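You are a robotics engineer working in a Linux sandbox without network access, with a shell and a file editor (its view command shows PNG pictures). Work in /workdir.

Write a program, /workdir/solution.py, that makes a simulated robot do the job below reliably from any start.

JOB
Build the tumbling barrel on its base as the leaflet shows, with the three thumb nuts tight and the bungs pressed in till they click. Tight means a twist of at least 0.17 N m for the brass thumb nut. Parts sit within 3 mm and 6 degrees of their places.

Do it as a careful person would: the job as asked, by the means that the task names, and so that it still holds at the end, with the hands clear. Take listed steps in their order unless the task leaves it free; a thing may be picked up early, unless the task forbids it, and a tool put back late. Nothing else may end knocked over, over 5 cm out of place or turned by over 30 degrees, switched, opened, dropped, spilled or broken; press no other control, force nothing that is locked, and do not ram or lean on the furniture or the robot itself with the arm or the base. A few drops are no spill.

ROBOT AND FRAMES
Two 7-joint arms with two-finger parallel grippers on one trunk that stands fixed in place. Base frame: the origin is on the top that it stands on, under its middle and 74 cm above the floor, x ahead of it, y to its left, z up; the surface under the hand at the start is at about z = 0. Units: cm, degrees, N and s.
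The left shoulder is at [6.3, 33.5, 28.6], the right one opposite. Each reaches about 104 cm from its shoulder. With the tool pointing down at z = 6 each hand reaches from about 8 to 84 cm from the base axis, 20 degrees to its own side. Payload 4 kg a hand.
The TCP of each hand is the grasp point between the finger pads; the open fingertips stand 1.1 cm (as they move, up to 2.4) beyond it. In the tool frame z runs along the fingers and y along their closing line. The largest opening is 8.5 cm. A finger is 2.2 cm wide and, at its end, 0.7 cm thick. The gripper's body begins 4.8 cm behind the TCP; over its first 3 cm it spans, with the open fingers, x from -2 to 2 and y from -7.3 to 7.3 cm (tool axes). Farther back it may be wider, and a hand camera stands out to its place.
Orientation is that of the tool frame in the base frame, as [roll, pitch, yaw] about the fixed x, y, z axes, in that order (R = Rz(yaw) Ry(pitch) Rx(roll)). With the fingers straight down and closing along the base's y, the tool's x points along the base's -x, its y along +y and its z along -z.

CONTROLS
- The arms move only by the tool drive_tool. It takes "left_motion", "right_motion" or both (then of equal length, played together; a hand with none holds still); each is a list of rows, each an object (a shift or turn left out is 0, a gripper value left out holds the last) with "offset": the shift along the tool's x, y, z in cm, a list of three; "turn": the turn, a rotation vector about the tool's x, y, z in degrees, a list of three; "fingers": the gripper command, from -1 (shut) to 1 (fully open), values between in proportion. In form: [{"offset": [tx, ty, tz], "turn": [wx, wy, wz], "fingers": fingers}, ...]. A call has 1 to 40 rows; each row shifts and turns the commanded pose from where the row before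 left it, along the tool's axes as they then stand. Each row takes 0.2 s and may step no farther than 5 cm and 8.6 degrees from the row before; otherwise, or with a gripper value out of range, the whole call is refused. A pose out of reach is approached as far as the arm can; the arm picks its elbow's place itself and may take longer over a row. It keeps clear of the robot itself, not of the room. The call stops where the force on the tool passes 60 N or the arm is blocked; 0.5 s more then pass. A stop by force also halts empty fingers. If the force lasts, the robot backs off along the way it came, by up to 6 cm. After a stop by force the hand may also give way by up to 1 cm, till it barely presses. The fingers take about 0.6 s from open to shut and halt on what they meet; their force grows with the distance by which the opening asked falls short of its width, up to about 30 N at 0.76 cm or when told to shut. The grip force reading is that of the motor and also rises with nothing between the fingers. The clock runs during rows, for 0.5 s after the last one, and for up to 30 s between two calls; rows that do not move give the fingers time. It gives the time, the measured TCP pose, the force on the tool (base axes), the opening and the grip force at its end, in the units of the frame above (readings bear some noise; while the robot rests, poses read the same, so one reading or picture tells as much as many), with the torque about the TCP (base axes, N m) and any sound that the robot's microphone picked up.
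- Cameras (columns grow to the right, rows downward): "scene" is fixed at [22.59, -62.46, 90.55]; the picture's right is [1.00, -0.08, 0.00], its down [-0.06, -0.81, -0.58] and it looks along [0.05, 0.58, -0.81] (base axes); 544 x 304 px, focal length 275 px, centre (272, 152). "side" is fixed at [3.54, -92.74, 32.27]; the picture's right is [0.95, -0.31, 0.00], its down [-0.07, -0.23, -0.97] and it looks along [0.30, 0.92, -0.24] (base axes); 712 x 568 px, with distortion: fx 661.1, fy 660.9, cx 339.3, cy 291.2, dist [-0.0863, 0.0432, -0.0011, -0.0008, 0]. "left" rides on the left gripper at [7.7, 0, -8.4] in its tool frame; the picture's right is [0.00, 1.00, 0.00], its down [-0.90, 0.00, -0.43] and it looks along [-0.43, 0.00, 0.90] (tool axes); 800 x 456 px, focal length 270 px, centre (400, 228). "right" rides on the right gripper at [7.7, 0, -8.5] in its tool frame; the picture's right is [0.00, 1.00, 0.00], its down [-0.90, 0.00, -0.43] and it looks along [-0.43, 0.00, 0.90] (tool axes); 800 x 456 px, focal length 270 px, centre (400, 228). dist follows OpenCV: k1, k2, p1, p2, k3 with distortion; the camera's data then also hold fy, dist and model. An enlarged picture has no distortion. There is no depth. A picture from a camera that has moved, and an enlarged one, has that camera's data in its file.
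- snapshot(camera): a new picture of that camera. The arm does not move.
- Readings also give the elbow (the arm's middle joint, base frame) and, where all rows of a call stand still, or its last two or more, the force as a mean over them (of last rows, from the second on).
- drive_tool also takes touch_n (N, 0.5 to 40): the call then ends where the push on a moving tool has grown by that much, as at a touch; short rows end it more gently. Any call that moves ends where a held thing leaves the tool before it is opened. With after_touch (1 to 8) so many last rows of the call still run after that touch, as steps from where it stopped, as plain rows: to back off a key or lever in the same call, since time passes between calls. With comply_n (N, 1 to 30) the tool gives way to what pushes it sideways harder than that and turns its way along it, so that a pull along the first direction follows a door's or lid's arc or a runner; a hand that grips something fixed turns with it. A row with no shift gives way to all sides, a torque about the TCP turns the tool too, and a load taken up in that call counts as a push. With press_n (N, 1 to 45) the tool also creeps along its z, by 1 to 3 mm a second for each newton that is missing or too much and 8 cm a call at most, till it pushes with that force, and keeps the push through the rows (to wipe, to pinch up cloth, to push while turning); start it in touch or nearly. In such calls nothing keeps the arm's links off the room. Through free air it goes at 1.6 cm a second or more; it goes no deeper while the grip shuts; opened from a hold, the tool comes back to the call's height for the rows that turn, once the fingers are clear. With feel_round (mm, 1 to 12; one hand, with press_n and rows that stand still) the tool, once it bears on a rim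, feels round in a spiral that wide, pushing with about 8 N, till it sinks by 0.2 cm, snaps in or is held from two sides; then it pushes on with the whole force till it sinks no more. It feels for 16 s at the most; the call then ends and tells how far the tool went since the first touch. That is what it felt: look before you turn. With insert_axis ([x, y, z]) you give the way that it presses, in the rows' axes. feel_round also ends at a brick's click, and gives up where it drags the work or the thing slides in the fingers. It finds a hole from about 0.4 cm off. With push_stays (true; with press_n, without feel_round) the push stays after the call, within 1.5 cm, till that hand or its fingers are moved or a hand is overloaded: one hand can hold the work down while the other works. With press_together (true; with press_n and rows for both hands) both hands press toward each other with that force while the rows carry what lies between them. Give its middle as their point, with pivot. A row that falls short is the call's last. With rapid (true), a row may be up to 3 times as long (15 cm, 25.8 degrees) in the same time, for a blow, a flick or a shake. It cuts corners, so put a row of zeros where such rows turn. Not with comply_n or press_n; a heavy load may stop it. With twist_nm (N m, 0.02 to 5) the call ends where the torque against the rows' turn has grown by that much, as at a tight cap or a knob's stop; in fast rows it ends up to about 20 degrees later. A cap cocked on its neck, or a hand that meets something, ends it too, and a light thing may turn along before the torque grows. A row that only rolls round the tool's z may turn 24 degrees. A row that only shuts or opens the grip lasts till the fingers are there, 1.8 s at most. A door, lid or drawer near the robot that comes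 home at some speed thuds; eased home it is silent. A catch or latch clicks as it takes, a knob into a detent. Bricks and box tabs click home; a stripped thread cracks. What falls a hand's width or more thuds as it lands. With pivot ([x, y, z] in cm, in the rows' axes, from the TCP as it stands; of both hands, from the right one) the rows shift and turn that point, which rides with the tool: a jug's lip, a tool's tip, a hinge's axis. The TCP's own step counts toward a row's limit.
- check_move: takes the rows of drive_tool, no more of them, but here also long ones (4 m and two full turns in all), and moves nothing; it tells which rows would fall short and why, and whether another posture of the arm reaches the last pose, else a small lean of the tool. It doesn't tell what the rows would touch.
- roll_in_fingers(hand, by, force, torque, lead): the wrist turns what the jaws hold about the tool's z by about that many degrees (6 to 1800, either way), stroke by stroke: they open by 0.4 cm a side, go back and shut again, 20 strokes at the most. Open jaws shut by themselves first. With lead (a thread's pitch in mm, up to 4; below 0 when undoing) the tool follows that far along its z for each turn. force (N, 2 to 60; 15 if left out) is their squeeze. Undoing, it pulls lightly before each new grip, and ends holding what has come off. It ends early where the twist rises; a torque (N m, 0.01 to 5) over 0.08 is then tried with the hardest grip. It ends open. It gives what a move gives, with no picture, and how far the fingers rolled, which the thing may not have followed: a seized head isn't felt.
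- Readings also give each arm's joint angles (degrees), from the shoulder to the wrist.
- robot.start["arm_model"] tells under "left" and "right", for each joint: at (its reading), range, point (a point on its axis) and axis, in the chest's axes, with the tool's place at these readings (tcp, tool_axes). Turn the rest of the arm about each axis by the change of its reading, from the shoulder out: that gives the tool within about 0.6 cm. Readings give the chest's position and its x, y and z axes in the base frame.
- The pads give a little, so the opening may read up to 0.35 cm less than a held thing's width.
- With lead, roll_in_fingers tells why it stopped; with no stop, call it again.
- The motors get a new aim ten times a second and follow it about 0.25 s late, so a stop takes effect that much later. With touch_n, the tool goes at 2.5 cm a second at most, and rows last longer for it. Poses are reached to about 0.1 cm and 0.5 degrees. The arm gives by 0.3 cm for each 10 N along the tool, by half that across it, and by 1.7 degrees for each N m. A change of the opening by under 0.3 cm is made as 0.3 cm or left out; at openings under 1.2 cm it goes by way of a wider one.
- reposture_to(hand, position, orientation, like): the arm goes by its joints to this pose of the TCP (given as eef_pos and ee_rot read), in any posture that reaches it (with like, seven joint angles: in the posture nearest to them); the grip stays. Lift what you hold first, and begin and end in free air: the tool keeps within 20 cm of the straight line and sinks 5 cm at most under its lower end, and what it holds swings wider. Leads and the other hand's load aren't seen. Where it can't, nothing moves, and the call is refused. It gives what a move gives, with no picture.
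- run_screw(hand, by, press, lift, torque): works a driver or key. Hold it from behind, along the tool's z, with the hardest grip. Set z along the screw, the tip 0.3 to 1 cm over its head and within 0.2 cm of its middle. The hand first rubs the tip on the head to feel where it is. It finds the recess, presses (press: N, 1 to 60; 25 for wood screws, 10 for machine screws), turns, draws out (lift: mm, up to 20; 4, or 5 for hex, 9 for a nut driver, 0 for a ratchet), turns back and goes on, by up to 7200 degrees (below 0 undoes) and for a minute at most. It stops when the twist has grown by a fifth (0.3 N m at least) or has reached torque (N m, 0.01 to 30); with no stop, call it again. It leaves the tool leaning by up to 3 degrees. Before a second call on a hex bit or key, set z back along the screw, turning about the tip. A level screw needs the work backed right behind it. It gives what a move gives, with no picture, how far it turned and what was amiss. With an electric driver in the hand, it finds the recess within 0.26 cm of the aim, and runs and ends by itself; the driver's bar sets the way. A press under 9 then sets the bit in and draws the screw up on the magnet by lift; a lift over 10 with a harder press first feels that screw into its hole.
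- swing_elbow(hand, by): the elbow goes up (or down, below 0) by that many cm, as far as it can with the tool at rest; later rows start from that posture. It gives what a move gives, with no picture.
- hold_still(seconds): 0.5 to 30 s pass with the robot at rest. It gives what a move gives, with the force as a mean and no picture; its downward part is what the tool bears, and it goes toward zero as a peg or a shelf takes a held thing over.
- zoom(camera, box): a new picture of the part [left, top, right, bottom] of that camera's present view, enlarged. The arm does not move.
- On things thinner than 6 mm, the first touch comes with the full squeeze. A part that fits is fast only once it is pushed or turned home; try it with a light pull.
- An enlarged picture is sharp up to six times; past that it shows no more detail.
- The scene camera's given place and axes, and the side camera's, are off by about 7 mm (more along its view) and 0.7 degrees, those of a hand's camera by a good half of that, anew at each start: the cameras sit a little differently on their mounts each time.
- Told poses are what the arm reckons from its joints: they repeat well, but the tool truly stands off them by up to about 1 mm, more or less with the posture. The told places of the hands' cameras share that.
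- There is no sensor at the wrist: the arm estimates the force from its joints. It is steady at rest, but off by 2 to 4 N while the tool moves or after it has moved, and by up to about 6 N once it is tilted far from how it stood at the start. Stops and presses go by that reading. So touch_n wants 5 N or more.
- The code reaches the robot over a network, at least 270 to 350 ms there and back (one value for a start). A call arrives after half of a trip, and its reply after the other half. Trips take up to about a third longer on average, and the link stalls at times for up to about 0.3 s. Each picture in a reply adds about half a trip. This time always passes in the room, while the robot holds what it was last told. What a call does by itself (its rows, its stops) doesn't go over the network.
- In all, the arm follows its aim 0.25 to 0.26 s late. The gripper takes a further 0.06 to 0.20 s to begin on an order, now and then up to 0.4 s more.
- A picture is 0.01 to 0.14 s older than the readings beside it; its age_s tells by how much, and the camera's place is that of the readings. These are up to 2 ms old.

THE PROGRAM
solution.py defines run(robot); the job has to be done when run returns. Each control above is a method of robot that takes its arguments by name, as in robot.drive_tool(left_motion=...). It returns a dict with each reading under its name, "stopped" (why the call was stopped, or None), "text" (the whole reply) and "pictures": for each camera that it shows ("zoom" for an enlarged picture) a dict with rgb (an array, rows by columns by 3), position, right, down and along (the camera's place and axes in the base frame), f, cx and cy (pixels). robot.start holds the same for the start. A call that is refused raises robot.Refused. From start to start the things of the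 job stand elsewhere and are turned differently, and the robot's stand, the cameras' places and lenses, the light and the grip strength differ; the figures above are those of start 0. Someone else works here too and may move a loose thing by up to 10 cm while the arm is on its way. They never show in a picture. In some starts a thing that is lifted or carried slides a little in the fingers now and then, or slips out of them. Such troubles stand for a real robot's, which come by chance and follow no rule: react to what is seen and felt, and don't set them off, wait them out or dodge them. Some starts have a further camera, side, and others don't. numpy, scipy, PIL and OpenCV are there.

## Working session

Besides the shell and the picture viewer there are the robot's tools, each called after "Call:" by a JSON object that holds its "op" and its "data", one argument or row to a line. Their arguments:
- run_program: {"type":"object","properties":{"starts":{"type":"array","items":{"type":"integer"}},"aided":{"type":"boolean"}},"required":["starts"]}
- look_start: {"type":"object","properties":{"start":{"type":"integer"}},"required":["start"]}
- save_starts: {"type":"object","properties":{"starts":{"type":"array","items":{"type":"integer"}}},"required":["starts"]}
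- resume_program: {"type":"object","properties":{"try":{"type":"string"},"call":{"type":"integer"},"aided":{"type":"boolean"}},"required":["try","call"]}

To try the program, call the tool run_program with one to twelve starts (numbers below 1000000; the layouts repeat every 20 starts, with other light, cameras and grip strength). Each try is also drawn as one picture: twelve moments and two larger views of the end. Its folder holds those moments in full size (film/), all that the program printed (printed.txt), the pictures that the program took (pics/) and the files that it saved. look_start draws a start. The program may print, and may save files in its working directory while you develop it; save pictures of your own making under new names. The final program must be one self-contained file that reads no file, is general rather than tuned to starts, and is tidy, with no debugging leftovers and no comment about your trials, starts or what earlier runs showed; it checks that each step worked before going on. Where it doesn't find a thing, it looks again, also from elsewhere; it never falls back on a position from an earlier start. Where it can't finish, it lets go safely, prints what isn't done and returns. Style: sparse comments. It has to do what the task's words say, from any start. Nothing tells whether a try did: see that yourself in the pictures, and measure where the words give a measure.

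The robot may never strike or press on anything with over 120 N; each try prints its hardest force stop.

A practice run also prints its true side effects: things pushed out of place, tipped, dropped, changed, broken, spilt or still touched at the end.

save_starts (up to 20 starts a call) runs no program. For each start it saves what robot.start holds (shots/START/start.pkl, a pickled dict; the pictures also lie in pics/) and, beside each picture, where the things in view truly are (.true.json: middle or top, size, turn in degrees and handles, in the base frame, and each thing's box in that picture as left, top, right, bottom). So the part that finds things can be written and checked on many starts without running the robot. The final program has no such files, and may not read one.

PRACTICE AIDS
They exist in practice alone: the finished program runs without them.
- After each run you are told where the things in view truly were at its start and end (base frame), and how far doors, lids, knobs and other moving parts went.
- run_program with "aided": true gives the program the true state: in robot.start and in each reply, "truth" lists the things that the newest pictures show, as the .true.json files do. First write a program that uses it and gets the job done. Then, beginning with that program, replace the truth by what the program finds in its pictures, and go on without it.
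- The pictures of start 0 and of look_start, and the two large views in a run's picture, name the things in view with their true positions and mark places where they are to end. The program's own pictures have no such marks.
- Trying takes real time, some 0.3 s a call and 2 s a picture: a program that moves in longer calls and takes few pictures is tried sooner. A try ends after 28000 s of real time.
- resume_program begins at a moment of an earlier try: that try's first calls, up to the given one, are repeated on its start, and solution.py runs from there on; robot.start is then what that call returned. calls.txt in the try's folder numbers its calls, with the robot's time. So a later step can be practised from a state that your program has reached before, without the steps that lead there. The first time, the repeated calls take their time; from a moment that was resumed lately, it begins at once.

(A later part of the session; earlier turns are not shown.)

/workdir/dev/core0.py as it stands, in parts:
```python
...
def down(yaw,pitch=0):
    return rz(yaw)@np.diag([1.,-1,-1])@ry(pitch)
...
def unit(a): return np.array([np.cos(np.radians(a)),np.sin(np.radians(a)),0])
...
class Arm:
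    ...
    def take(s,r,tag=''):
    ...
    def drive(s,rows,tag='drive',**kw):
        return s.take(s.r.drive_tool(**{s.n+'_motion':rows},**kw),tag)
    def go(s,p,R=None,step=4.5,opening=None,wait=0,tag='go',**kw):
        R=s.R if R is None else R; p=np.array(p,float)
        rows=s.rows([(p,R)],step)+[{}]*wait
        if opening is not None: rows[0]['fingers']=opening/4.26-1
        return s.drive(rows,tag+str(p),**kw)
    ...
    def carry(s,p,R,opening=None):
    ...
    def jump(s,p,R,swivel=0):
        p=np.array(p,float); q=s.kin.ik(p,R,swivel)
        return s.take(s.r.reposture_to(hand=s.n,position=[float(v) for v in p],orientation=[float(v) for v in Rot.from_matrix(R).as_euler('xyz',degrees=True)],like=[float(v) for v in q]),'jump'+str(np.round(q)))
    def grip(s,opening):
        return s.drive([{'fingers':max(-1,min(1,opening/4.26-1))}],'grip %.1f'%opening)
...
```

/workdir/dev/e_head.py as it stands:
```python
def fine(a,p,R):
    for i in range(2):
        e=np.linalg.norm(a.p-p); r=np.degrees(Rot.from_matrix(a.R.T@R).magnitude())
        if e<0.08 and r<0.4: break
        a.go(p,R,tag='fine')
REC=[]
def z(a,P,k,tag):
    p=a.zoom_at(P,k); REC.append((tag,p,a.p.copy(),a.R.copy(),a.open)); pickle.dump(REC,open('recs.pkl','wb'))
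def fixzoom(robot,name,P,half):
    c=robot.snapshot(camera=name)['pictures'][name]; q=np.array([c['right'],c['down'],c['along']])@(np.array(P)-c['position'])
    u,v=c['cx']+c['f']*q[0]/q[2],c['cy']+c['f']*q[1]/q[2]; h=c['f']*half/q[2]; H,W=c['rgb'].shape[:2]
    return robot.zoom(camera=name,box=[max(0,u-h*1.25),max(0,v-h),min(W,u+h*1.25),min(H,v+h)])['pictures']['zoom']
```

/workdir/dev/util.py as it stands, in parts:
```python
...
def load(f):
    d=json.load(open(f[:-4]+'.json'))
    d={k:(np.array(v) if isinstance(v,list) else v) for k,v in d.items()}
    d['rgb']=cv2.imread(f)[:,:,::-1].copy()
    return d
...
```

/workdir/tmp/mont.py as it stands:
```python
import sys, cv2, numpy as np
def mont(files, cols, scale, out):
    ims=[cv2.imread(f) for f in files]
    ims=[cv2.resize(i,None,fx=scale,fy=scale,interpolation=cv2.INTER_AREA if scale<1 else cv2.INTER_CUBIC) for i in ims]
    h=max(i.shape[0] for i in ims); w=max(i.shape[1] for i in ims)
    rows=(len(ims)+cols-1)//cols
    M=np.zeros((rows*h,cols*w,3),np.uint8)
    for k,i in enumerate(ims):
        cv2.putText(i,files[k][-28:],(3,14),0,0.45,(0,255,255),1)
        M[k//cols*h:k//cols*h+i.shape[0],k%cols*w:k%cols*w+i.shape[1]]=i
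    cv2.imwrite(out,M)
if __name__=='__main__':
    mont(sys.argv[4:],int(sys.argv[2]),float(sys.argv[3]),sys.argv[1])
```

View /workdir/tmp/m1.png

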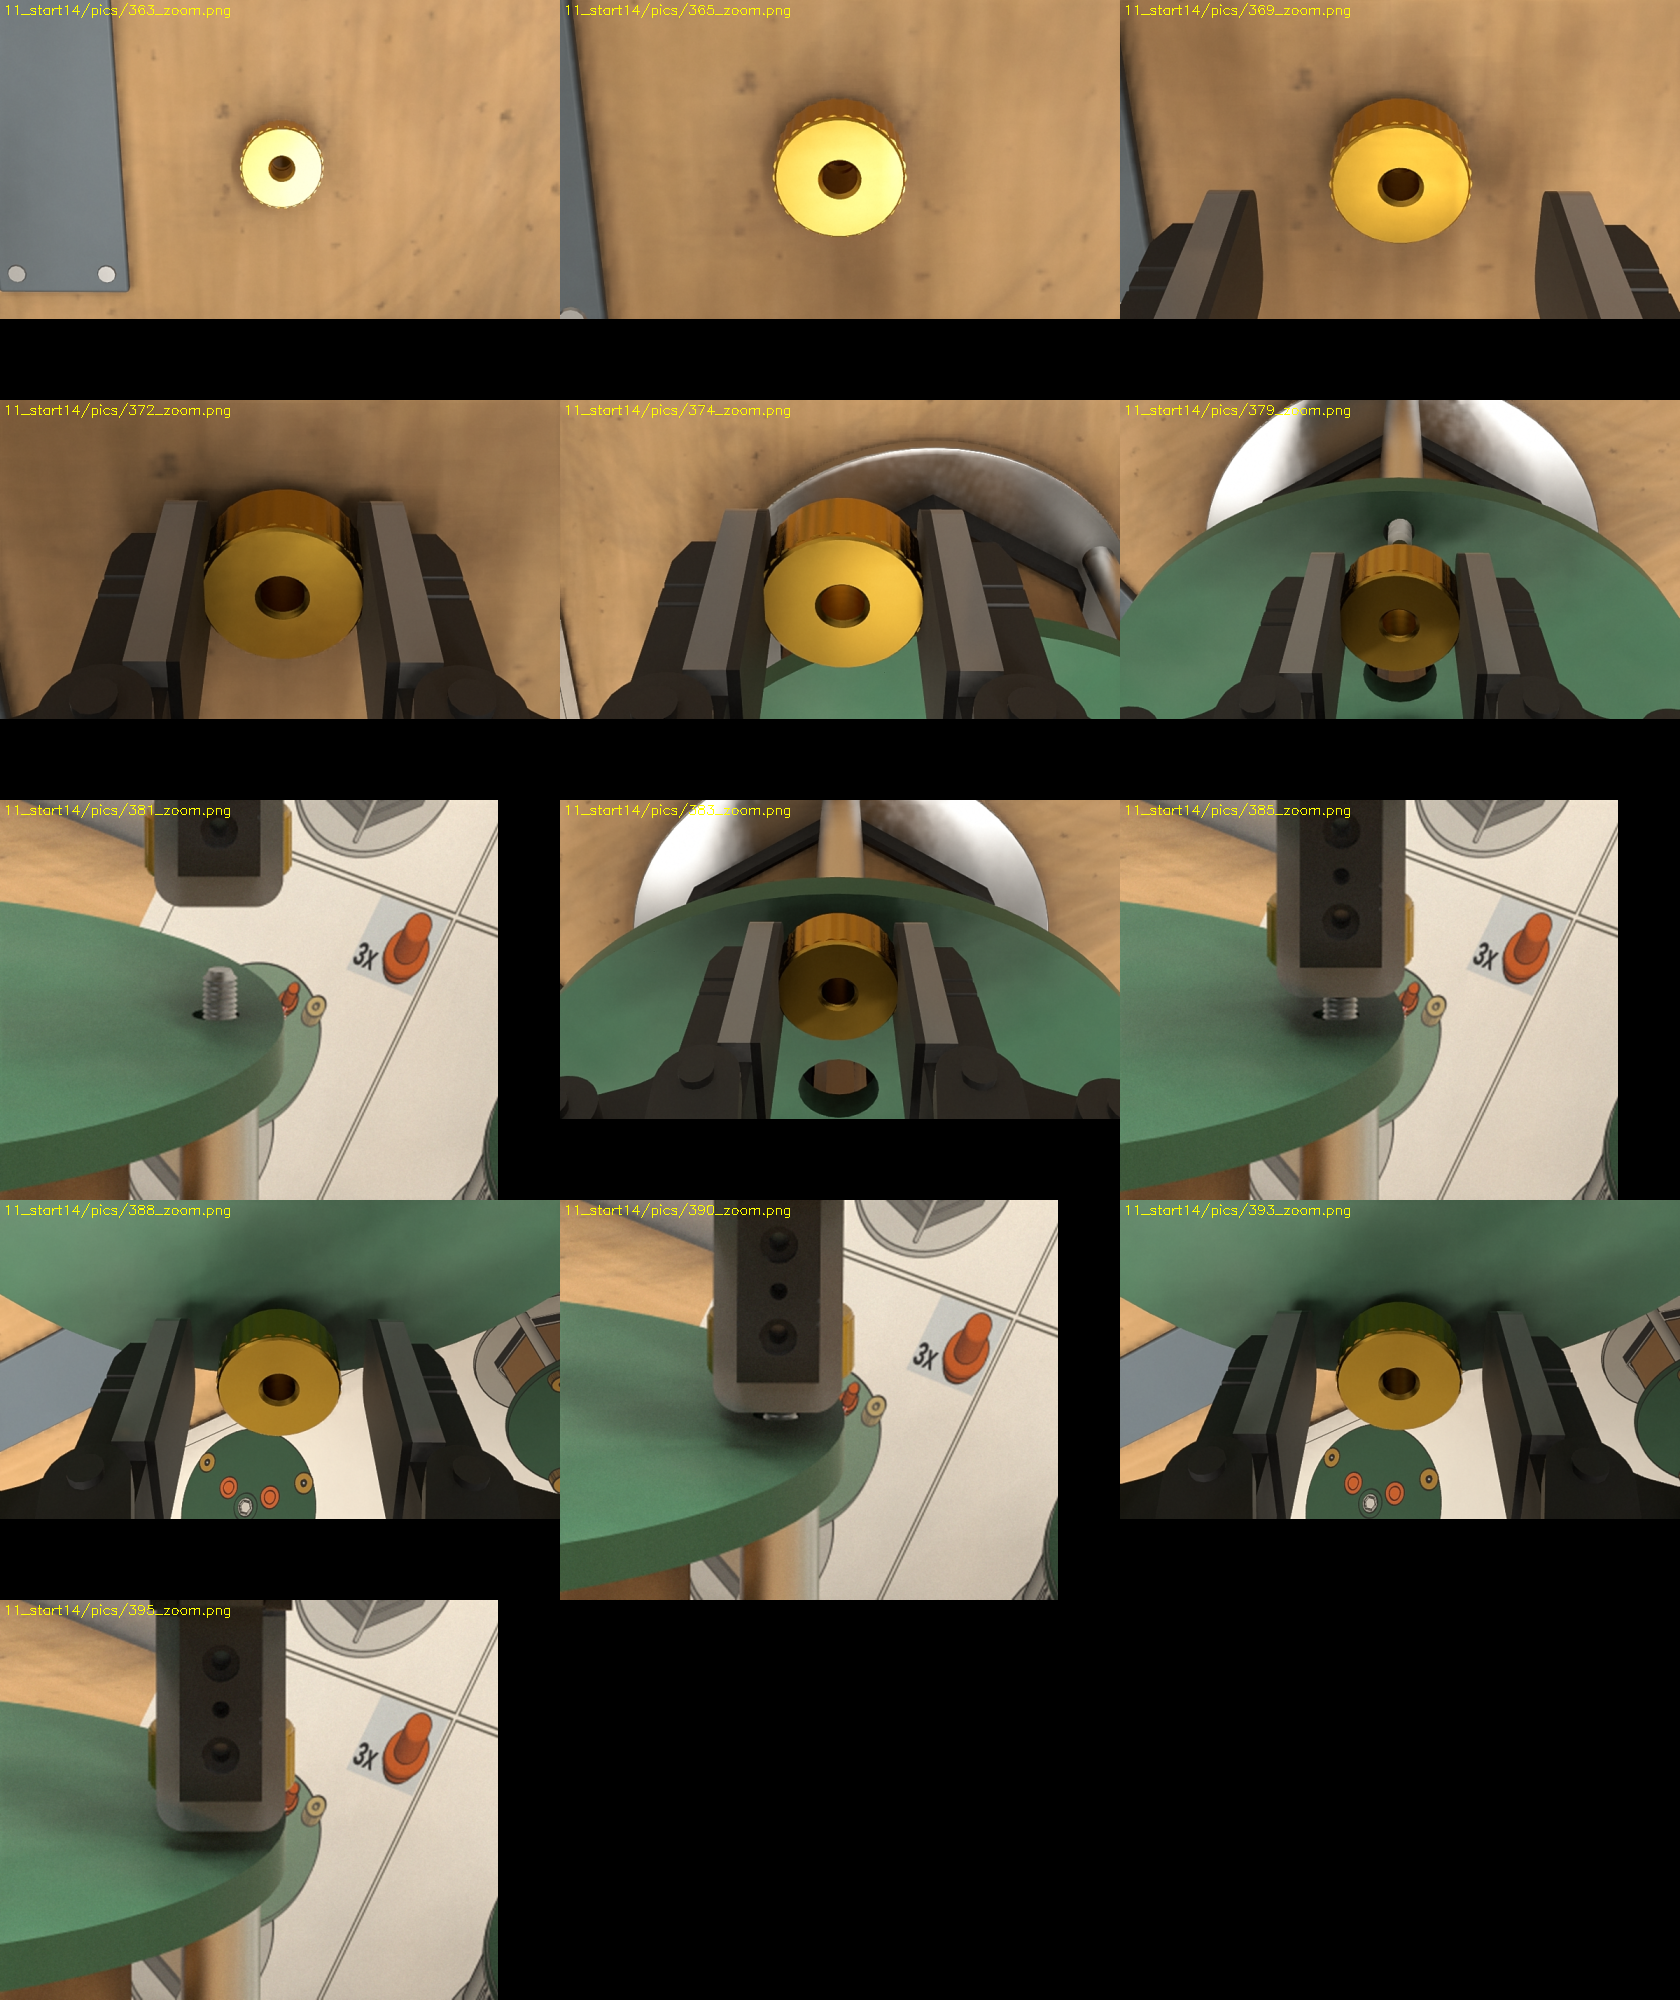

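```bash
cd /workdir && cat > dev/e9.py <<'EOF'
def short(r): print([l for l in r['text'].split('\n') if not l.startswith(('left_','right_','chest','clock'))], r['stopped'], {k:v for k,v in r.items() if not k.startswith(('left_','right_','chest','text','pictures'))})
def run(robot):
    robot.start.update(robot.hold_still(seconds=.5))
    L,R=Arm(robot,'left'),Arm(robot,'right')
    B=np.array([36.5,-20,0]); Q=B+unit(-30)*8.5
    R.go(R.p+[0,0,5],R.R); 
    R.jump(Q+[0,0,20],down(110))
    R.go(Q+[0,0,14.45],down(110),step=1.5)
    r=robot.roll_in_fingers(hand='right',by=900,force=15,torque=0.25,lead=1.0); R.take(r,'roll'); short(r)
    z(R,Q+[0,0,13],3,'rolled')
    fixzoom(robot,'side',Q+[0,0,13],3)
    R.go(R.p*[1,1,0]+[0,0,22],R.R)
    N=np.array([22.6,-29.8,0])
    R.jump(N+[0,0,22],down(30))
    z(R,N+[0,0,1],5,'bung22')
    R.go(N+[0,0,10],down(30),opening=3.5); z(R,N+[0,0,1],5,'bung10')
    R.go(N+[0,0,6],down(30)); z(R,N+[0,0,1],4,'bung6')
    fixzoom(robot,'side',N+[0,0,1.5],2.5)
EOF
cat dev/core0.py dev/e_head.py dev/e9.py > solution.py
```

```text
(no output)
```

Call:
{"op": "resume_program", "data": {
  "try": "011_start14",
  "call": 342
}}

```text
start 14: the program ran to its end; ended at 760 s after 17 calls; force stops 0; side effects: none; picture: runs/012_start14/film.png
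truly, at the start (base frame, cm): wooden stave middle [26.5, -2.0, 5.6], turned -90.0 degrees; wooden stave middle [30.5, -2.0, 5.6], turned -90.0 degrees; wooden stave middle [34.5, -2.0, 5.6], turned -90.0 degrees; wooden stave middle [38.5, -2.0, 5.6], turned -90.0 degrees; wooden stave middle [42.5, -2.0, 5.6], turned -90.0 degrees; wooden stave middle [46.5, -2.0, 5.6], turned -90.0 degrees; blue vane middle [26.5, 7.5, 5.5], turned -90.0 degrees; blue vane middle [31.0, 7.5, 5.5], turned -90.0 degrees; blue vane middle [35.5, 7.5, 5.5], turned -90.0 degrees; six-sided axle middle [44.0, 7.5, 7.6], turned -90.0 degrees; spacer tube middle [29.5, 14.4, 5.6], turned -90.0 degrees; spacer tube middle [36.5, 14.4, 5.6], turned -90.0 degrees; spacer tube middle [43.5, 14.4, 5.6], turned -90.0 degrees; green end plate middle [23.9, -49.6, 1.9], turned 12.0 degrees; brass thumb nut middle [57.4, -49.0, 0.8], turned -104.0 degrees; orange bung middle [22.4, -21.7, 1.2], turned -71.0 degrees
truly, at the end (base frame, cm): wooden stave middle [39.4, -24.8, 5.8], turned -150.0 degrees; wooden stave middle [33.7, -24.9, 5.8], turned 150.0 degrees; wooden stave middle [30.9, -20.1, 5.8], turned 90.0 degrees; six-sided axle middle [36.5, -20.0, 7.8], turned -120.0 degrees; spacer tube middle [43.9, -24.3, 5.8], turned 150.0 degrees; spacer tube middle [29.2, -24.3, 5.8], turned -167.0 degrees; green end plate middle [36.5, -20.0, 11.9], turned 30.0 degrees; brass thumb nut middle [57.4, -49.0, 0.8], turned -104.0 degrees; orange bung middle [22.4, -21.7, 1.2], turned -71.0 degrees; brass thumb nut middle [59.9, -54.2, 0.8], turned -10.0 degrees; orange bung middle [56.9, -63.7, 1.2], turned -102.0 degrees; brass thumb nut middle [43.9, -24.3, 12.4], turned 69.0 degrees;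 orange bung middle [22.6, -29.8, 1.2], turned 12.0 degrees; barrel base middle [36.5, -20.0, 6.2], turned -90.0 degrees; square green lens middle [29.3, 46.0, 2.4], turned -90.0 degrees; oval blue lens middle [36.5, 46.0, 2.4], turned -90.0 degrees
 685.1 r go[ 43.89 -24.26  19.31] [ 43.88 -24.27  19.33] [-179.9    0.2  149.5] F [-0.8 -0.1 -1.3] T [-0.13, 0.01, 0.13] op 3.71 0.2 q [  66   42   87  109  -44   74 -176]  
 699.8 r jump[ 13.  18.  -0. 106.   0.  56.  97.] [ 43.9  -24.27  19.94] [-179.9   -0.1  109.7] F [0.6 1.1 0. ] T [-0.49, 0.08, -0.06] op 3.71 0.2 q [ 13  18   0 106   0  56  97]  
 701.4 r go[ 43.86 -24.25  14.45] [ 43.78 -24.22  14.48] [-179.8   -0.1  110.2] F [0.5 0.1 2.4] T [-0.21, 0.29, 0.11] op 3.71 0.0 q [ 13  23   0 111   0  46  97]  
 746.3 r roll [ 43.84 -24.24  14.37] [179.9  -0.3 -41.1] F [ 1.   0.9 -0.2] T [-0.27, 0.33, -0.15] op 3.74 0.0 q [ 32  24  26 112 -14  47 -40] the twist at the wrist rose to the torque asked for ['fingers rolled: 554.0', 'strokes: 5', 'stopped: the twist at the wrist rose to the torque asked for']
['fingers rolled: 554.0', 'strokes: 5', 'stopped: the twist at the wrist rose to the torque asked for'] the twist at the wrist rose to the torque asked for {'stopped': 'the twist at the wrist rose to the torque asked for', 'clock': 746.3, 'fingers rolled': 554.0, 'strokes': 5}
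 749.1 r go[ 43.84 -24.24  22.  ] [ 43.79 -24.27  22.07] [-180.    -0.3  -41.1] F [ 1.3 -0.4 -0.1] T [-0.21, 0.39, -0.08] op 3.74 0.1 q [ 35  17  28 105  -9  60 -45]  
 753.4 r jump[ 11. -13.   0. 135.   0.  58.  19.] [ 22.61 -29.81  21.95] [-179.9    0.1   29.8] F [0.7 1.1 0.3] T [-0.15, 0.23, 0.03] op 3.74 0.1 q [ 12 -13   1 135   0  58  19]  
 755.8 r go[ 22.6 -29.8  10. ] [ 22.62 -29.8   14.76] [179.8   0.2  30.3] F [-0.3  0.1 -0.1] T [-0.16, 0.12, 0.04] op 3.46 0.1 q [-10  -3 -19 145  -1  38  22]  ['right hand out of reach, approached as far as the arm can: row 2 (row 2: joint 4 at its end (1 is at the shoulder); short by 0.8 cm and 0.0 degrees)']
 758.0 r go[ 22.6 -29.8   6. ] [ 22.65 -29.81  14.56] [179.8   0.1  30.3] F [-0.2  0.4 -0.2] T [-0.21, 0.02, -0.06] op 3.46 0.0 q [-10  -2 -19 145  -1  37  21]  ['right hand out of reach, approached as far as the arm can: row 1 (row 1: joint 4 at its end (1 is at the shoulder); short by 4.1 cm and 0.0 degrees)']
```

```bash
cd /workdir && tail -17 runs/012_start14/calls.txt | head -12; cat > dev/e10.py <<'EOF'
def short(r): print([l for l in r['text'].split('\n') if not l.startswith(('left_','right_','chest','clock'))], r['stopped'], {k:v for k,v in r.items() if not k.startswith(('left_','right_','chest','text','pictures'))})
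def run(robot):
    robot.start.update(robot.hold_still(seconds=.5))
    L,R=Arm(robot,'left'),Arm(robot,'right')
    B=np.array([36.5,-20,0]); N=np.array([56.9,-63.7,0])
    R.carry(N+[0,0,22],down(0),opening=3.5)
    z(R,N+[0,0,1],5,'bung22')
    R.go(N+[0,0,10],down(0)); z(R,N+[0,0,1],5,'bung10')
    R.go(N+[0,0,6],down(0)); z(R,N+[0,0,1],4,'bung6')
    fixzoom(robot,'side',N+[0,0,1.5],2.5)
    R.go(N+[0,0,3.65],down(0),step=1)
    R.grip(0); z(R,N+[0,0,1.5],4,'bunggrip')
    R.go(N+[0,0,22],down(0)); z(R,N+[0,0,20],4,'bungheld')
    Q=B+unit(-30)*3.7; R1=down(-30)
    R.carry(Q+[0,0,22],R1)
    R.go(Q+[0,0,16.5],R1); fine(R,Q+[0,0,16.5],R1); z(R,Q+[0,0,12.5],3,'bungabove')
    fixzoom(robot,'side',Q+[0,0,13],3)
    r=R.go(Q+[0,0,14.0],R1,step=.15,touch_n=6); short(r)
    z(R,Q+[0,0,12.5],3,'bungon')
    fixzoom(robot,'side',Q+[0,0,13],3)
    for f in (10,15,20,25,30):
        r=R.drive([{}]*8,'press %d'%f,press_n=f); short(r)
        if 'click' in r['text']: break
    z(R,Q+[0,0,12.5],3,'bungpressed')
    fixzoom(robot,'side',Q+[0,0,13],3)
    R.grip(2.6)
    R.go(Q+[0,0,20],R1)
    z(R,Q+[0,0,12.5],3,'bungdone')
    fixzoom(robot,'side',Q+[0,0,13],3)
EOF
cat dev/core0.py dev/e_head.py dev/e10.py > solution.py
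```

```text
343 683.8 s hold_still
344 685.1 s drive_tool
345 699.8 s reposture_to
346 701.4 s drive_tool
347 746.3 s roll_in_fingers
348 746.7 s zoom
349 747.2 s snapshot
350 747.7 s zoom
351 749.1 s drive_tool
352 753.4 s reposture_to
353 753.7 s zoom
354 755.8 s drive_tool
```

Call:
{"op": "resume_program", "data": {
  "try": "012_start14",
  "call": 351
}}

```text
start 14: the program ran to its end; ended at 795 s after 37 calls; force stops 0; side effects: none; picture: runs/013_start14/film.png
truly, at the start (base frame, cm): wooden stave middle [26.5, -2.0, 5.6], turned -90.0 degrees; wooden stave middle [30.5, -2.0, 5.6], turned -90.0 degrees; wooden stave middle [34.5, -2.0, 5.6], turned -90.0 degrees; wooden stave middle [38.5, -2.0, 5.6], turned -90.0 degrees; wooden stave middle [42.5, -2.0, 5.6], turned -90.0 degrees; wooden stave middle [46.5, -2.0, 5.6], turned -90.0 degrees; blue vane middle [26.5, 7.5, 5.5], turned -90.0 degrees; blue vane middle [31.0, 7.5, 5.5], turned -90.0 degrees; blue vane middle [35.5, 7.5, 5.5], turned -90.0 degrees; six-sided axle middle [44.0, 7.5, 7.6], turned -90.0 degrees; spacer tube middle [29.5, 14.4, 5.6], turned -90.0 degrees; spacer tube middle [36.5, 14.4, 5.6], turned -90.0 degrees; spacer tube middle [43.5, 14.4, 5.6], turned -90.0 degrees; green end plate middle [23.9, -49.6, 1.9], turned 12.0 degrees; brass thumb nut middle [57.4, -49.0, 0.8], turned -104.0 degrees; orange bung middle [22.4, -21.7, 1.2], turned -71.0 degrees
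truly, at the end (base frame, cm): wooden stave middle [39.4, -24.8, 5.8], turned -150.0 degrees; wooden stave middle [33.7, -24.9, 5.8], turned 150.0 degrees; wooden stave middle [30.9, -20.1, 5.8], turned 90.0 degrees; six-sided axle middle [36.5, -20.0, 7.8], turned -120.0 degrees; spacer tube middle [43.9, -24.3, 5.8], turned 150.0 degrees; spacer tube middle [29.2, -24.3, 5.8], turned -167.0 degrees; green end plate middle [36.5, -20.0, 11.9], turned 30.0 degrees; brass thumb nut middle [57.4, -49.0, 0.8], turned -104.0 degrees; orange bung middle [22.4, -21.7, 1.2], turned -71.0 degrees; brass thumb nut middle [59.9, -54.2, 0.8], turned -10.0 degrees; orange bung middle [39.6, -21.8, 12.1], turned -132.0 degrees; brass thumb nut middle [43.9, -24.3, 12.4], turned 69.0 degrees; orange bung middle [22.6, -29.8, 1.2], turned 12.0 degrees; barrel base middle [36.5, -20.0, 6.2], turned -90.0 degrees; leaflet middle [62.9, -20.0, 13.3], turned -90.0 degrees; square green lens middle [29.3, 46.0, 2.4], turned -90.0 degrees
manded pose now lies on the row's line, as far along as the tool got {'stopped': "stopped in row 11 (right hand): the force on the tool changed by as much as was asked; the commanded pose now lies on the row's line, as far along as the tool got", 'clock': 774.7, "right joints allow a turn about the tool's z of": [200.0, -300.0], 'stopped in row 11 (right hand)': "the force on the tool changed by as much as was asked; the commanded pose now lies on the row's line, as far along as the tool got"}
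 778.7 r press 10 [ 39.65 -21.8   15.09] [-180.     0.2  -30. ] F [-3.9  0.8 10.9] T [-0.28, 0.39, -0.02] op 1.55 35.8 q [ 36  19  22 117 -10  46 -37]  
["right joints allow a turn about the tool's z of: [200.0, -300.0]"] None {'stopped': None, 'clock': 778.7, "right joints allow a turn about the tool's z of": [200.0, -300.0]}
 781.2 r press 15 [ 39.67 -21.81  14.89] [-180.     0.3  -30. ] F [-5.  -0.1 16. ] T [-0.31, 0.43, -0.06] op 1.55 36.1 q [ 35  20  22 118 -10  45 -37]  
["right joints allow a turn about the tool's z of: [200.0, -300.0]"] None {'stopped': None, 'clock': 781.2, "right joints allow a turn about the tool's z of": [200.0, -300.0]}
 783.6 r press 20 [ 39.64 -21.81  14.52] [-180.     0.2  -30.1] F [-7.  -0.9 21.5] T [-0.28, 0.18, -0.01] op 1.55 35.8 q [ 35  20  22 118 -11  44 -37]  ['heard: snap']
["right joints allow a turn about the tool's z of: [200.0, -300.0]", 'heard: snap'] None {'stopped': None, 'clock': 783.6, "right joints allow a turn about the tool's z of": [200.0, -300.0], 'heard': 'snap'}
 786.0 r press 25 [ 39.67 -21.82  14.44] [-180.     0.2  -30.1] F [-7.  -1.2 23.9] T [-0.24, 0.3, -0.05] op 1.55 36.0 q [ 35  20  22 118 -11  44 -37]  
["right joints allow a turn about the tool's z of: [200.0, -300.0]"] None {'stopped': None, 'clock': 786.0, "right joints allow a turn about the tool's z of": [200.0, -300.0]}
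 788.5 r press 30 [ 39.67 -21.82  14.33] [-180.     0.2  -30.1] F [-7.9 -1.4 29. ] T [-0.29, 0.36, -0.11] op 1.55 35.8 q [ 35  20  22 118 -11  44 -36]  
["right joints allow a turn about the tool's z of: [200.0, -300.0]"] None {'stopped': None, 'clock': 788.5, "right joints allow a turn about the tool's z of": [200.0, -300.0]}
 791.9 r grip 2.6 [ 39.67 -21.82  14.33] [180.    0.3 -30.2] F [0.7 0.  1.3] T [-0.22, 0.2, -0.07] op 2.63 0.1 q [ 35  20  22 118 -11  44 -37]  
 793.3 r go[ 39.7  -21.85  20.  ] [ 39.79 -21.84  18.98] [180.   -0.6 -29.8] F [-0.9 -0.8  0.8] T [0.08, -0.03, -0.28] op 2.63 0.0 q [ 37  15  23 114  -7  52 -40]
```

```bash
cd /workdir && cut -c1-200 runs/013_start14/printed.txt | head -14; python3 tmp/mont.py tmp/m1.png 3 0.7 $(ls runs/013_start14/pics/*zoom.png | tail -15)
```

```text
 753.5 r carry[ 56.9 -63.7  22. ] [ 56.83 -63.85  21.95] [-179.6    0.2    0. ] F [ 0.2 -0.3  0.1] T [-0.11, 0.08, -0.04] op 3.46 0.0 q [-23  44  20  59 -14  80  40]  
 755.5 r go[ 56.9 -63.7  10. ] [ 57.05 -63.68  10.05] [179.6  -0.2  -0.1] F [-0.2  0.  -0.3] T [-0.14, 0.19, -0.07] op 3.46 0.2 q [-22  50  18  70 -15  62  41]  
 757.2 r go[ 56.9 -63.7   6. ] [ 56.91 -63.68   6.  ] [-180.    -0.1   -0.1] F [ 1.5  0.8 -0.7] T [-0.4, 0.26, -0.08] op 3.46 0.1 q [-23  53  17  72 -16  58  42]  
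 760.1 r go[ 56.9  -63.7    3.65] [ 56.88 -63.72   3.64] [-180.    -0.1   -0.1] F [ 1.4 -0.1  1.3] T [-0.13, 0.36, 0.14] op 3.46 0.2 q [-22  55  18  73 -18  55  43]  
 761.6 r grip 0.0 [ 56.89 -63.72   3.64] [-180.    -0.1    0.4] F [ 1.4 -0.6  2.1] T [-0.12, 0.31, 0.15] op 1.55 35.2 q [-22  55  18  73 -18  55  44]  
 764.1 r go[ 56.9 -63.7  22. ] [ 56.91 -63.71  22.06] [-179.9    0.1   -0.1] F [ 0.9  0.9 -0.2] T [-0.25, 0.27, -0.09] op 1.55 35.7 q [-23  44  19  59 -13  79  39]  
 767.8 r carry[ 39.7  -21.85  22.  ] [ 39.71 -21.84  21.96] [-180.    0.  -30.] F [ 1.1 -0.5  0.2] T [0.08, 0.36, 0.16] op 1.55 36.1 q [ 36  12  22 111  -5  58 -42]  
 769.0 r go[ 39.7  -21.85  16.5 ] [ 39.79 -21.89  16.44] [-180.    0.  -30.] F [1.8 0.2 1.8] T [-0.12, 0.38, -0.01] op 1.55 35.9 q [ 36  18  23 116  -9  48 -38]  
 770.2 r fine[ 39.7  -21.85  16.5 ] [ 39.73 -21.82  16.52] [-180.     0.1  -30. ] F [ 2.4  1.4 -0.1] T [-0.31, 0.53, -0.05] op 1.55 36.2 q [ 36  18  23 116  -9  48 -38]  
 774.7 r go[ 39.7  -21.85  14.  ] [ 39.63 -21.79  15.25] [179.9   0.2 -30. ] F [-1.1  1.2  1.3] T [-0.12, 0.46, -0.05] op 1.55 35.8 q [ 36  19  22 117 -10  46 -37] stopped in row 11 (right hand): the 
["right joints allow a turn about the tool's z of: [200.0, -300.0]", "stopped in row 11 (right hand): the force on the tool changed by as much as was asked; the commanded pose now lies on the row's li
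 778.7 r press 10 [ 39.65 -21.8   15.09] [-180.     0.2  -30. ] F [-3.9  0.8 10.9] T [-0.28, 0.39, -0.02] op 1.55 35.8 q [ 36  19  22 117 -10  46 -37]  
["right joints allow a turn about the tool's z of: [200.0, -300.0]"] None {'stopped': None, 'clock': 778.7, "right joints allow a turn about the tool's z of": [200.0, -300.0]}
 781.2 r press 15 [ 39.67 -21.81  14.89] [-180.     0.3  -30. ] F [-5.  -0.1 16. ] T [-0.31, 0.43, -0.06] op 1.55 36.1 q [ 35  20  22 118 -10  45 -37]  
```

View /workdir/tmp/m1.png

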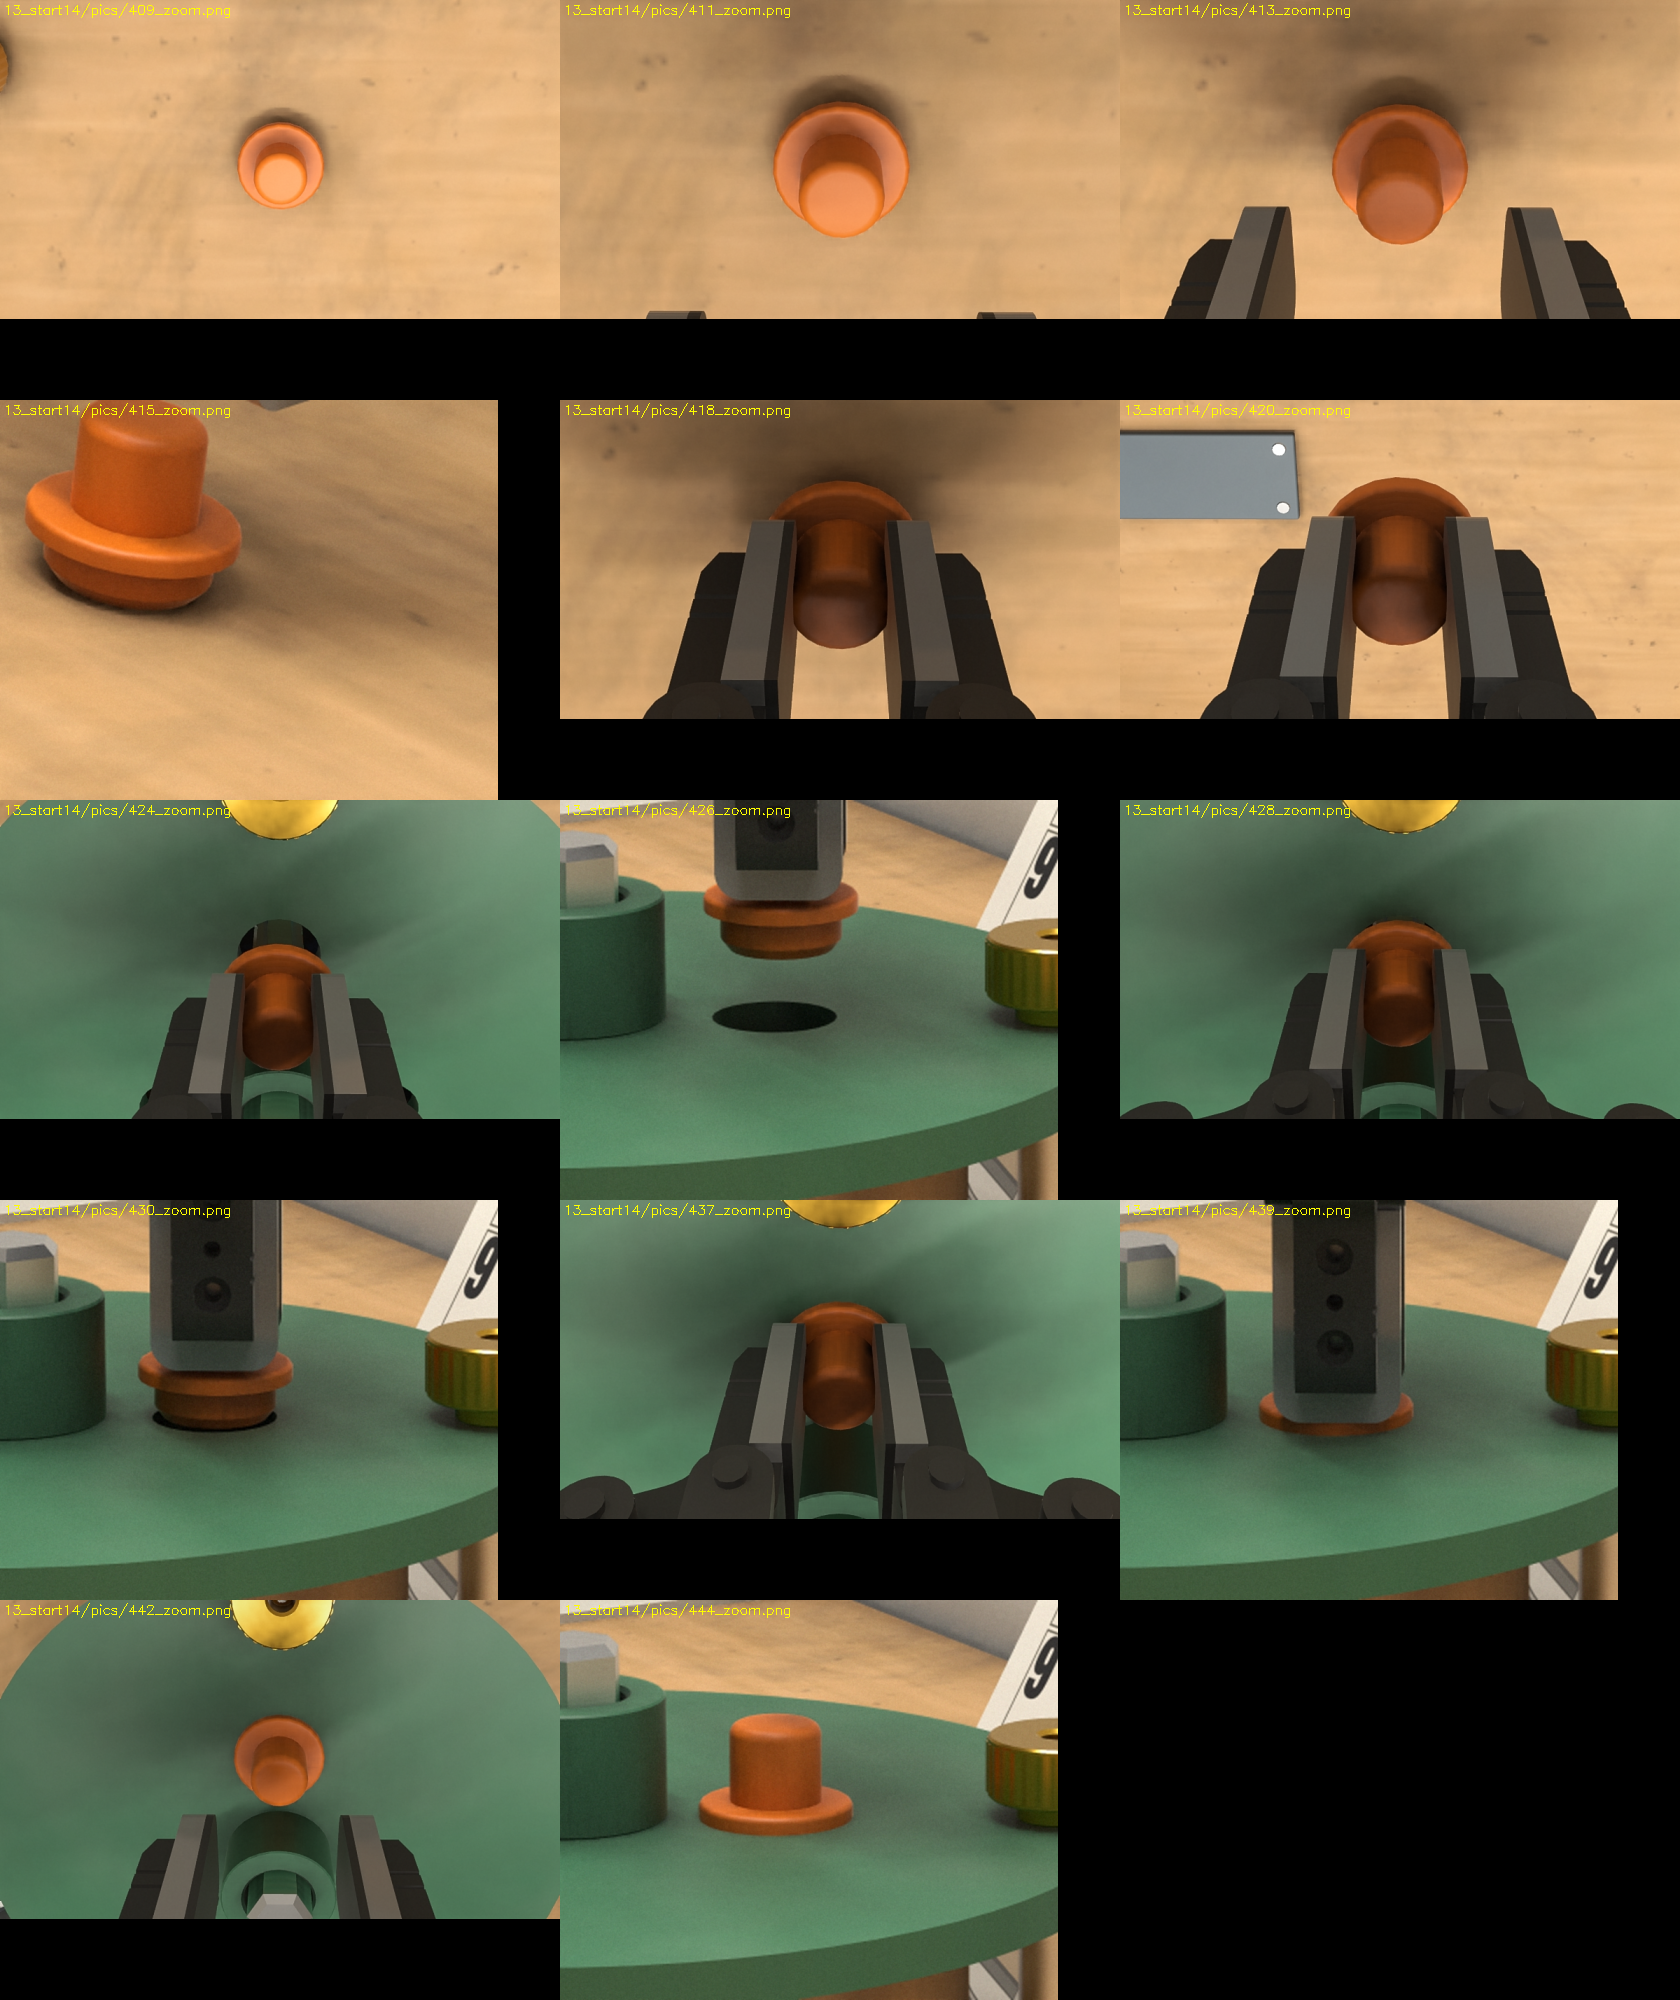

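```bash
cd /workdir && python3 - <<'EOF'
import pickle,numpy as np
from scipy.spatial.transform import Rotation as Rot
np.set_printoptions(suppress=True,precision=2,linewidth=220)
for n in range(20):
    s=pickle.load(open(f'shots/{n}/start.pkl','rb'))
    out=[n]
    for h in ('left','right'):
        p=s['pictures'][h]; R=Rot.from_euler('xyz',s[h+'_ee_rot'],degrees=True).as_matrix()
        out+=[np.array(s[h+'_eef_pos']).round(0),round(s[h+'_ee_rot'][2]),R.T@(np.array(p['position'])-s[h+'_eef_pos']),R.T@np.array(p['along']),round(p['f'],1),p['rgb'].shape[:2]]
    sc=s['pictures']['scene']
    print(*out); print('    scene',np.array(sc['position']),round(sc['f']),sc['rgb'].shape,list(s['pictures']),[k for k in s['pictures']['right'] if k not in('rgb','position','right','down','along')],[k for k in sc if k not in('rgb','position','right','down','along')])
print(s['pictures']['right']['position'],s['right_eef_pos'],s['right_ee_rot'])
print(s['text'][:1500])
EOF
```

```text
0 [44. 40. 27.] -180 [ 7.72  0.02 -8.49] [-0.43  0.    0.9 ] 270.5 (456, 800) [38. -0. 32.] 180 [ 7.72  0.   -8.5 ] [-0.43  0.    0.9 ] 270.5 (456, 800)
    scene [ 22.59 -62.46  90.55] 275 (304, 544, 3) ['scene', 'right', 'left', 'side'] ['f', 'cx', 'cy', 'age_s'] ['f', 'cx', 'cy', 'age_s']
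1 [54.  4. 32.] 180 [ 7.65  0.02 -8.52] [-0.43  0.    0.9 ] 270.5 (456, 800) [ 46. -46.  25.] 180 [ 7.65  0.01 -8.5 ] [-0.43 -0.    0.9 ] 270.5 (456, 800)
    scene [-7.8  30.44 72.11] 418 (304, 544, 3) ['scene', 'right', 'left', 'side'] ['f', 'cx', 'cy', 'age_s'] ['f', 'cx', 'cy', 'age_s']
2 [37. -6. 33.] -180 [ 7.66  0.03 -8.51] [-0.43 -0.    0.9 ] 270.5 (456, 800) [ 42. -58.  34.] 180 [ 7.66 -0.   -8.5 ] [-0.43  0.    0.9 ] 270.5 (456, 800)
    scene [ -47.74 -147.76  101.25] 418 (304, 544, 3) ['scene', 'right', 'left', 'side'] ['f', 'cx', 'cy', 'age_s'] ['f', 'cx', 'cy', 'age_s']
3 [42. 19. 33.] -180 [ 7.68  0.05 -8.48] [-0.43 -0.    0.9 ] 270.5 (456, 800) [ 43. -17.  34.] -180 [ 7.67 -0.01 -8.5 ] [-0.43 -0.    0.9 ] 270.5 (456, 800)
    scene [-17.26  35.81  76.35] 418 (304, 544, 3) ['scene', 'right', 'left', 'side'] ['f', 'cx', 'cy', 'age_s'] ['f', 'cx', 'cy', 'age_s']
4 [38.  2. 28.] -180 [ 7.69 -0.02 -8.48] [-0.43 -0.    0.9 ] 270.5 (456, 800) [ 44. -54.  33.] -180 [ 7.67  0.   -8.49] [-0.43 -0.    0.9 ] 270.5 (456, 800)
    scene [-3.64 21.04 92.83] 343 (304, 544, 3) ['scene', 'right', 'left', 'side'] ['f', 'cx', 'cy', 'age_s'] ['f', 'cx', 'cy', 'age_s']
5 [44. 31. 27.] -180 [ 7.72  0.05 -8.5 ] [-0.43  0.    0.9 ] 270.5 (456, 800) [45. -9. 24.] 180 [ 7.72  0.02 -8.49] [-0.43  0.    0.9 ] 270.5 (456, 800)
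    scene [11.08 46.56 91.13] 385 (304, 544, 3) ['scene', 'right', 'left', 'side'] ['f', 'cx', 'cy', 'age_s'] ['f', 'cx', 'cy', 'age_s']
6 [47. 27. 33.] -180 [ 7.73  0.03 -8.49] [-0.43  0.    0.9 ] 270.5 (456, 800) [ 43. -17.  28.] 180 [ 7.68  0.02 -8.47] [-0.43  0.    0.9 ] 270.5 (456, 800)
    scene [   8.08 -152.7   119.35] 418 (304, 544, 3) ['scene', 'right', 'left', 'side'] ['f', 'cx', 'cy', 'age_s'] ['f', 'cx', 'cy', 'age_s']
7 [44. 12. 25.] 180 [ 7.72  0.01 -8.54] [-0.43 -0.    0.9 ] 270.5 (456, 800) [ 50. -22.  29.] 180 [ 7.7   0.01 -8.5 ] [-0.43 -0.    0.9 ] 270.5 (456, 800)
    scene [-14.6   41.68 120.62] 418 (304, 544, 3) ['scene', 'right', 'left', 'side'] ['f', 'cx', 'cy', 'age_s'] ['f', 'cx', 'cy', 'age_s']
8 [42. 18. 31.] 180 [ 7.65 -0.03 -8.51] [-0.43  0.    0.9 ] 270.5 (456, 800) [ 48. -25.  33.] 180 [ 7.69 -0.01 -8.44] [-0.43  0.    0.9 ] 270.5 (456, 800)
    scene [-18.03  37.44  83.06] 418 (304, 544, 3) ['scene', 'right', 'left', 'side'] ['f', 'cx', 'cy', 'age_s'] ['f', 'cx', 'cy', 'age_s']
9 [54.  4. 34.] 180 [ 7.73  0.02 -8.48] [-0.43  0.    0.9 ] 270.5 (456, 800) [ 43. -43.  25.] -180 [ 7.72  0.01 -8.5 ] [-0.43  0.    0.9 ] 270.5 (456, 800)
    scene [-19.26  27.46  77.31] 418 (304, 544, 3) ['scene', 'right', 'left', 'side'] ['f', 'cx', 'cy', 'age_s'] ['f', 'cx', 'cy', 'age_s']
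10 [40. 23. 29.] 180 [ 7.73  0.03 -8.49] [-0.43 -0.    0.9 ] 270.5 (456, 800) [ 45. -10.  26.] 180 [ 7.71  0.01 -8.49] [-0.43  0.    0.9 ] 270.5 (456, 800)
    scene [-14.83  31.32  84.36] 418 (304, 544, 3) ['scene', 'right', 'left', 'side'] ['f', 'cx', 'cy', 'age_s'] ['f', 'cx', 'cy', 'age_s']
11 [42. 34. 34.] -180 [ 7.67  0.04 -8.52] [-0.43 -0.    0.9 ] 270.5 (456, 800) [46. -4. 26.] 180 [ 7.67  0.02 -8.47] [-0.43 -0.    0.9 ] 270.5 (456, 800)
    scene [  31.87 -106.07   93.01] 418 (304, 544, 3) ['scene', 'right', 'left', 'side'] ['f', 'cx', 'cy', 'age_s'] ['f', 'cx', 'cy', 'age_s']
12 [46. 30. 25.] 180 [ 7.65  0.04 -8.49] [-0.43 -0.    0.9 ] 270.5 (456, 800) [ 36. -10.  34.] 180 [ 7.64  0.01 -8.48] [-0.43 -0.    0.9 ] 270.5 (456, 800)
    scene [ 0.39 42.38 87.29] 418 (304, 544, 3) ['scene', 'right', 'left', 'side'] ['f', 'cx', 'cy', 'age_s'] ['f', 'cx', 'cy', 'age_s']
13 [35. 52. 35.] -180 [ 7.62  0.03 -8.49] [-0.43  0.    0.9 ] 270.5 (456, 800) [37.  7. 32.] 180 [ 7.66 -0.   -8.48] [-0.43  0.    0.9 ] 270.5 (456, 800)
    scene [ 8.78 88.76 63.74] 418 (304, 544, 3) ['scene', 'right', 'left', 'side'] ['f', 'cx', 'cy', 'age_s'] ['f', 'cx', 'cy', 'age_s']
14 [38.  3. 28.] 180 [ 7.67 -0.05 -8.53] [-0.43 -0.    0.9 ] 270.5 (456, 800) [ 53. -37.  27.] 180 [ 7.68 -0.02 -8.5 ] [-0.43  0.    0.9 ] 270.5 (456, 800)
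    scene [   9.64 -106.48  117.49] 418 (304, 544, 3) ['scene', 'right', 'left', 'side'] ['f', 'cx', 'cy', 'age_s'] ['f', 'cx', 'cy', 'age_s']
15 [49. 24. 27.] 180 [ 7.65 -0.01 -8.46] [-0.43  0.    0.9 ] 270.5 (456, 800) [ 44. -12.  27.] 180 [ 7.68 -0.   -8.49] [-0.43 -0.    0.9 ] 270.5 (456, 800)
    scene [ 5.33 36.92 89.29] 408 (304, 544, 3) ['scene', 'right', 'left', 'side'] ['f', 'cx', 'cy', 'age_s'] ['f', 'cx', 'cy', 'age_s']
16 [42. 18. 26.] -180 [ 7.65 -0.03 -8.52] [-0.43 -0.    0.9 ] 270.5 (456, 800) [ 49. -24.  33.] 180 [ 7.73 -0.03 -8.44] [-0.43  0.    0.9 ] 270.5 (456, 800)
    scene [ -57.16 -130.66  113.17] 418 (304, 544, 3) ['scene', 'right', 'left', 'side'] ['f', 'cx', 'cy', 'age_s'] ['f', 'cx', 'cy', 'age_s']
17 [39. 24. 29.] -180 [ 7.72 -0.01 -8.51] [-0.43 -0.    0.9 ] 270.5 (456, 800) [ 44. -14.  34.] 180 [ 7.72 -0.01 -8.48] [-0.43  0.    0.9 ] 270.5 (456, 800)
    scene [ 36.47 -93.65  75.86] 298 (304, 544, 3) ['scene', 'right', 'left', 'side'] ['f', 'cx', 'cy', 'age_s'] ['f', 'cx', 'cy', 'age_s']
18 [54.  2. 29.] 180 [ 7.66 -0.06 -8.49] [-0.43 -0.    0.9 ] 270.5 (456, 800) [ 52. -43.  31.] -180 [ 7.68 -0.01 -8.47] [-0.43 -0.    0.9 ] 270.5 (456, 800)
    scene [ 0.13 29.29 85.6 ] 353 (304, 544, 3) ['scene', 'right', 'left', 'side'] ['f', 'cx', 'cy', 'age_s'] ['f', 'cx', 'cy', 'age_s']
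19 [47. 28. 29.] -180 [ 7.64  0.01 -8.51] [-0.43  0.    0.9 ] 270.5 (456, 800) [ 42. -18.  32.] -180 [ 7.66  0.01 -8.5 ] [-0.43  0.    0.9 ] 270.5 (456, 800)
    scene [-8.07 31.93 84.04] 418 (304, 544, 3) ['scene', 'right', 'left', 'side'] ['f', 'cx', 'cy', 'age_s'] ['f', 'cx', 'cy', 'age_s']
[ 34.52 -18.35  40.18] [42.18, -18.35, 31.68] [-180.0, 0.0, -179.9]
clock: 0.0
left_eef_pos: [46.58, 28.04, 29.01]
left_ee_rot: [-179.9, 0.1, -179.9]
left_ft_force: [0.0, 0.0, 0.0]
left_torque: [0.0, 0.0, 0.0]
left_opening: 8.52
left_grip_force: 0.1
left_joint angles: [-38.5, 30.7, -71.9, 90.8, 29.6, 80.0, 143.8]
left_elbow: [21.8, 46.8, 65.09]
right_eef_pos: [42.18, -18.35, 31.68]
right_ee_rot: [-180.0, 0.0, -179.9]
right_ft_force: [0.0, 0.0, 0.0]
right_torque: [0.0, 0.0, 0.0]
right_opening: 8.52
right_grip_force: 0.1
right_joint angles: [-20.3, 20.1, -58.4, 90.3, 17.3, 79.3, 140.3]
right_elbow: [18.81, -38.6, 68.28]
chest position: [0.01, 0.01, 28.59]
chest axes: [[1.0, 0.0, 0.0], [0.0, 1.0, 0.0], [0.0, 0.0, 1.0]]
```

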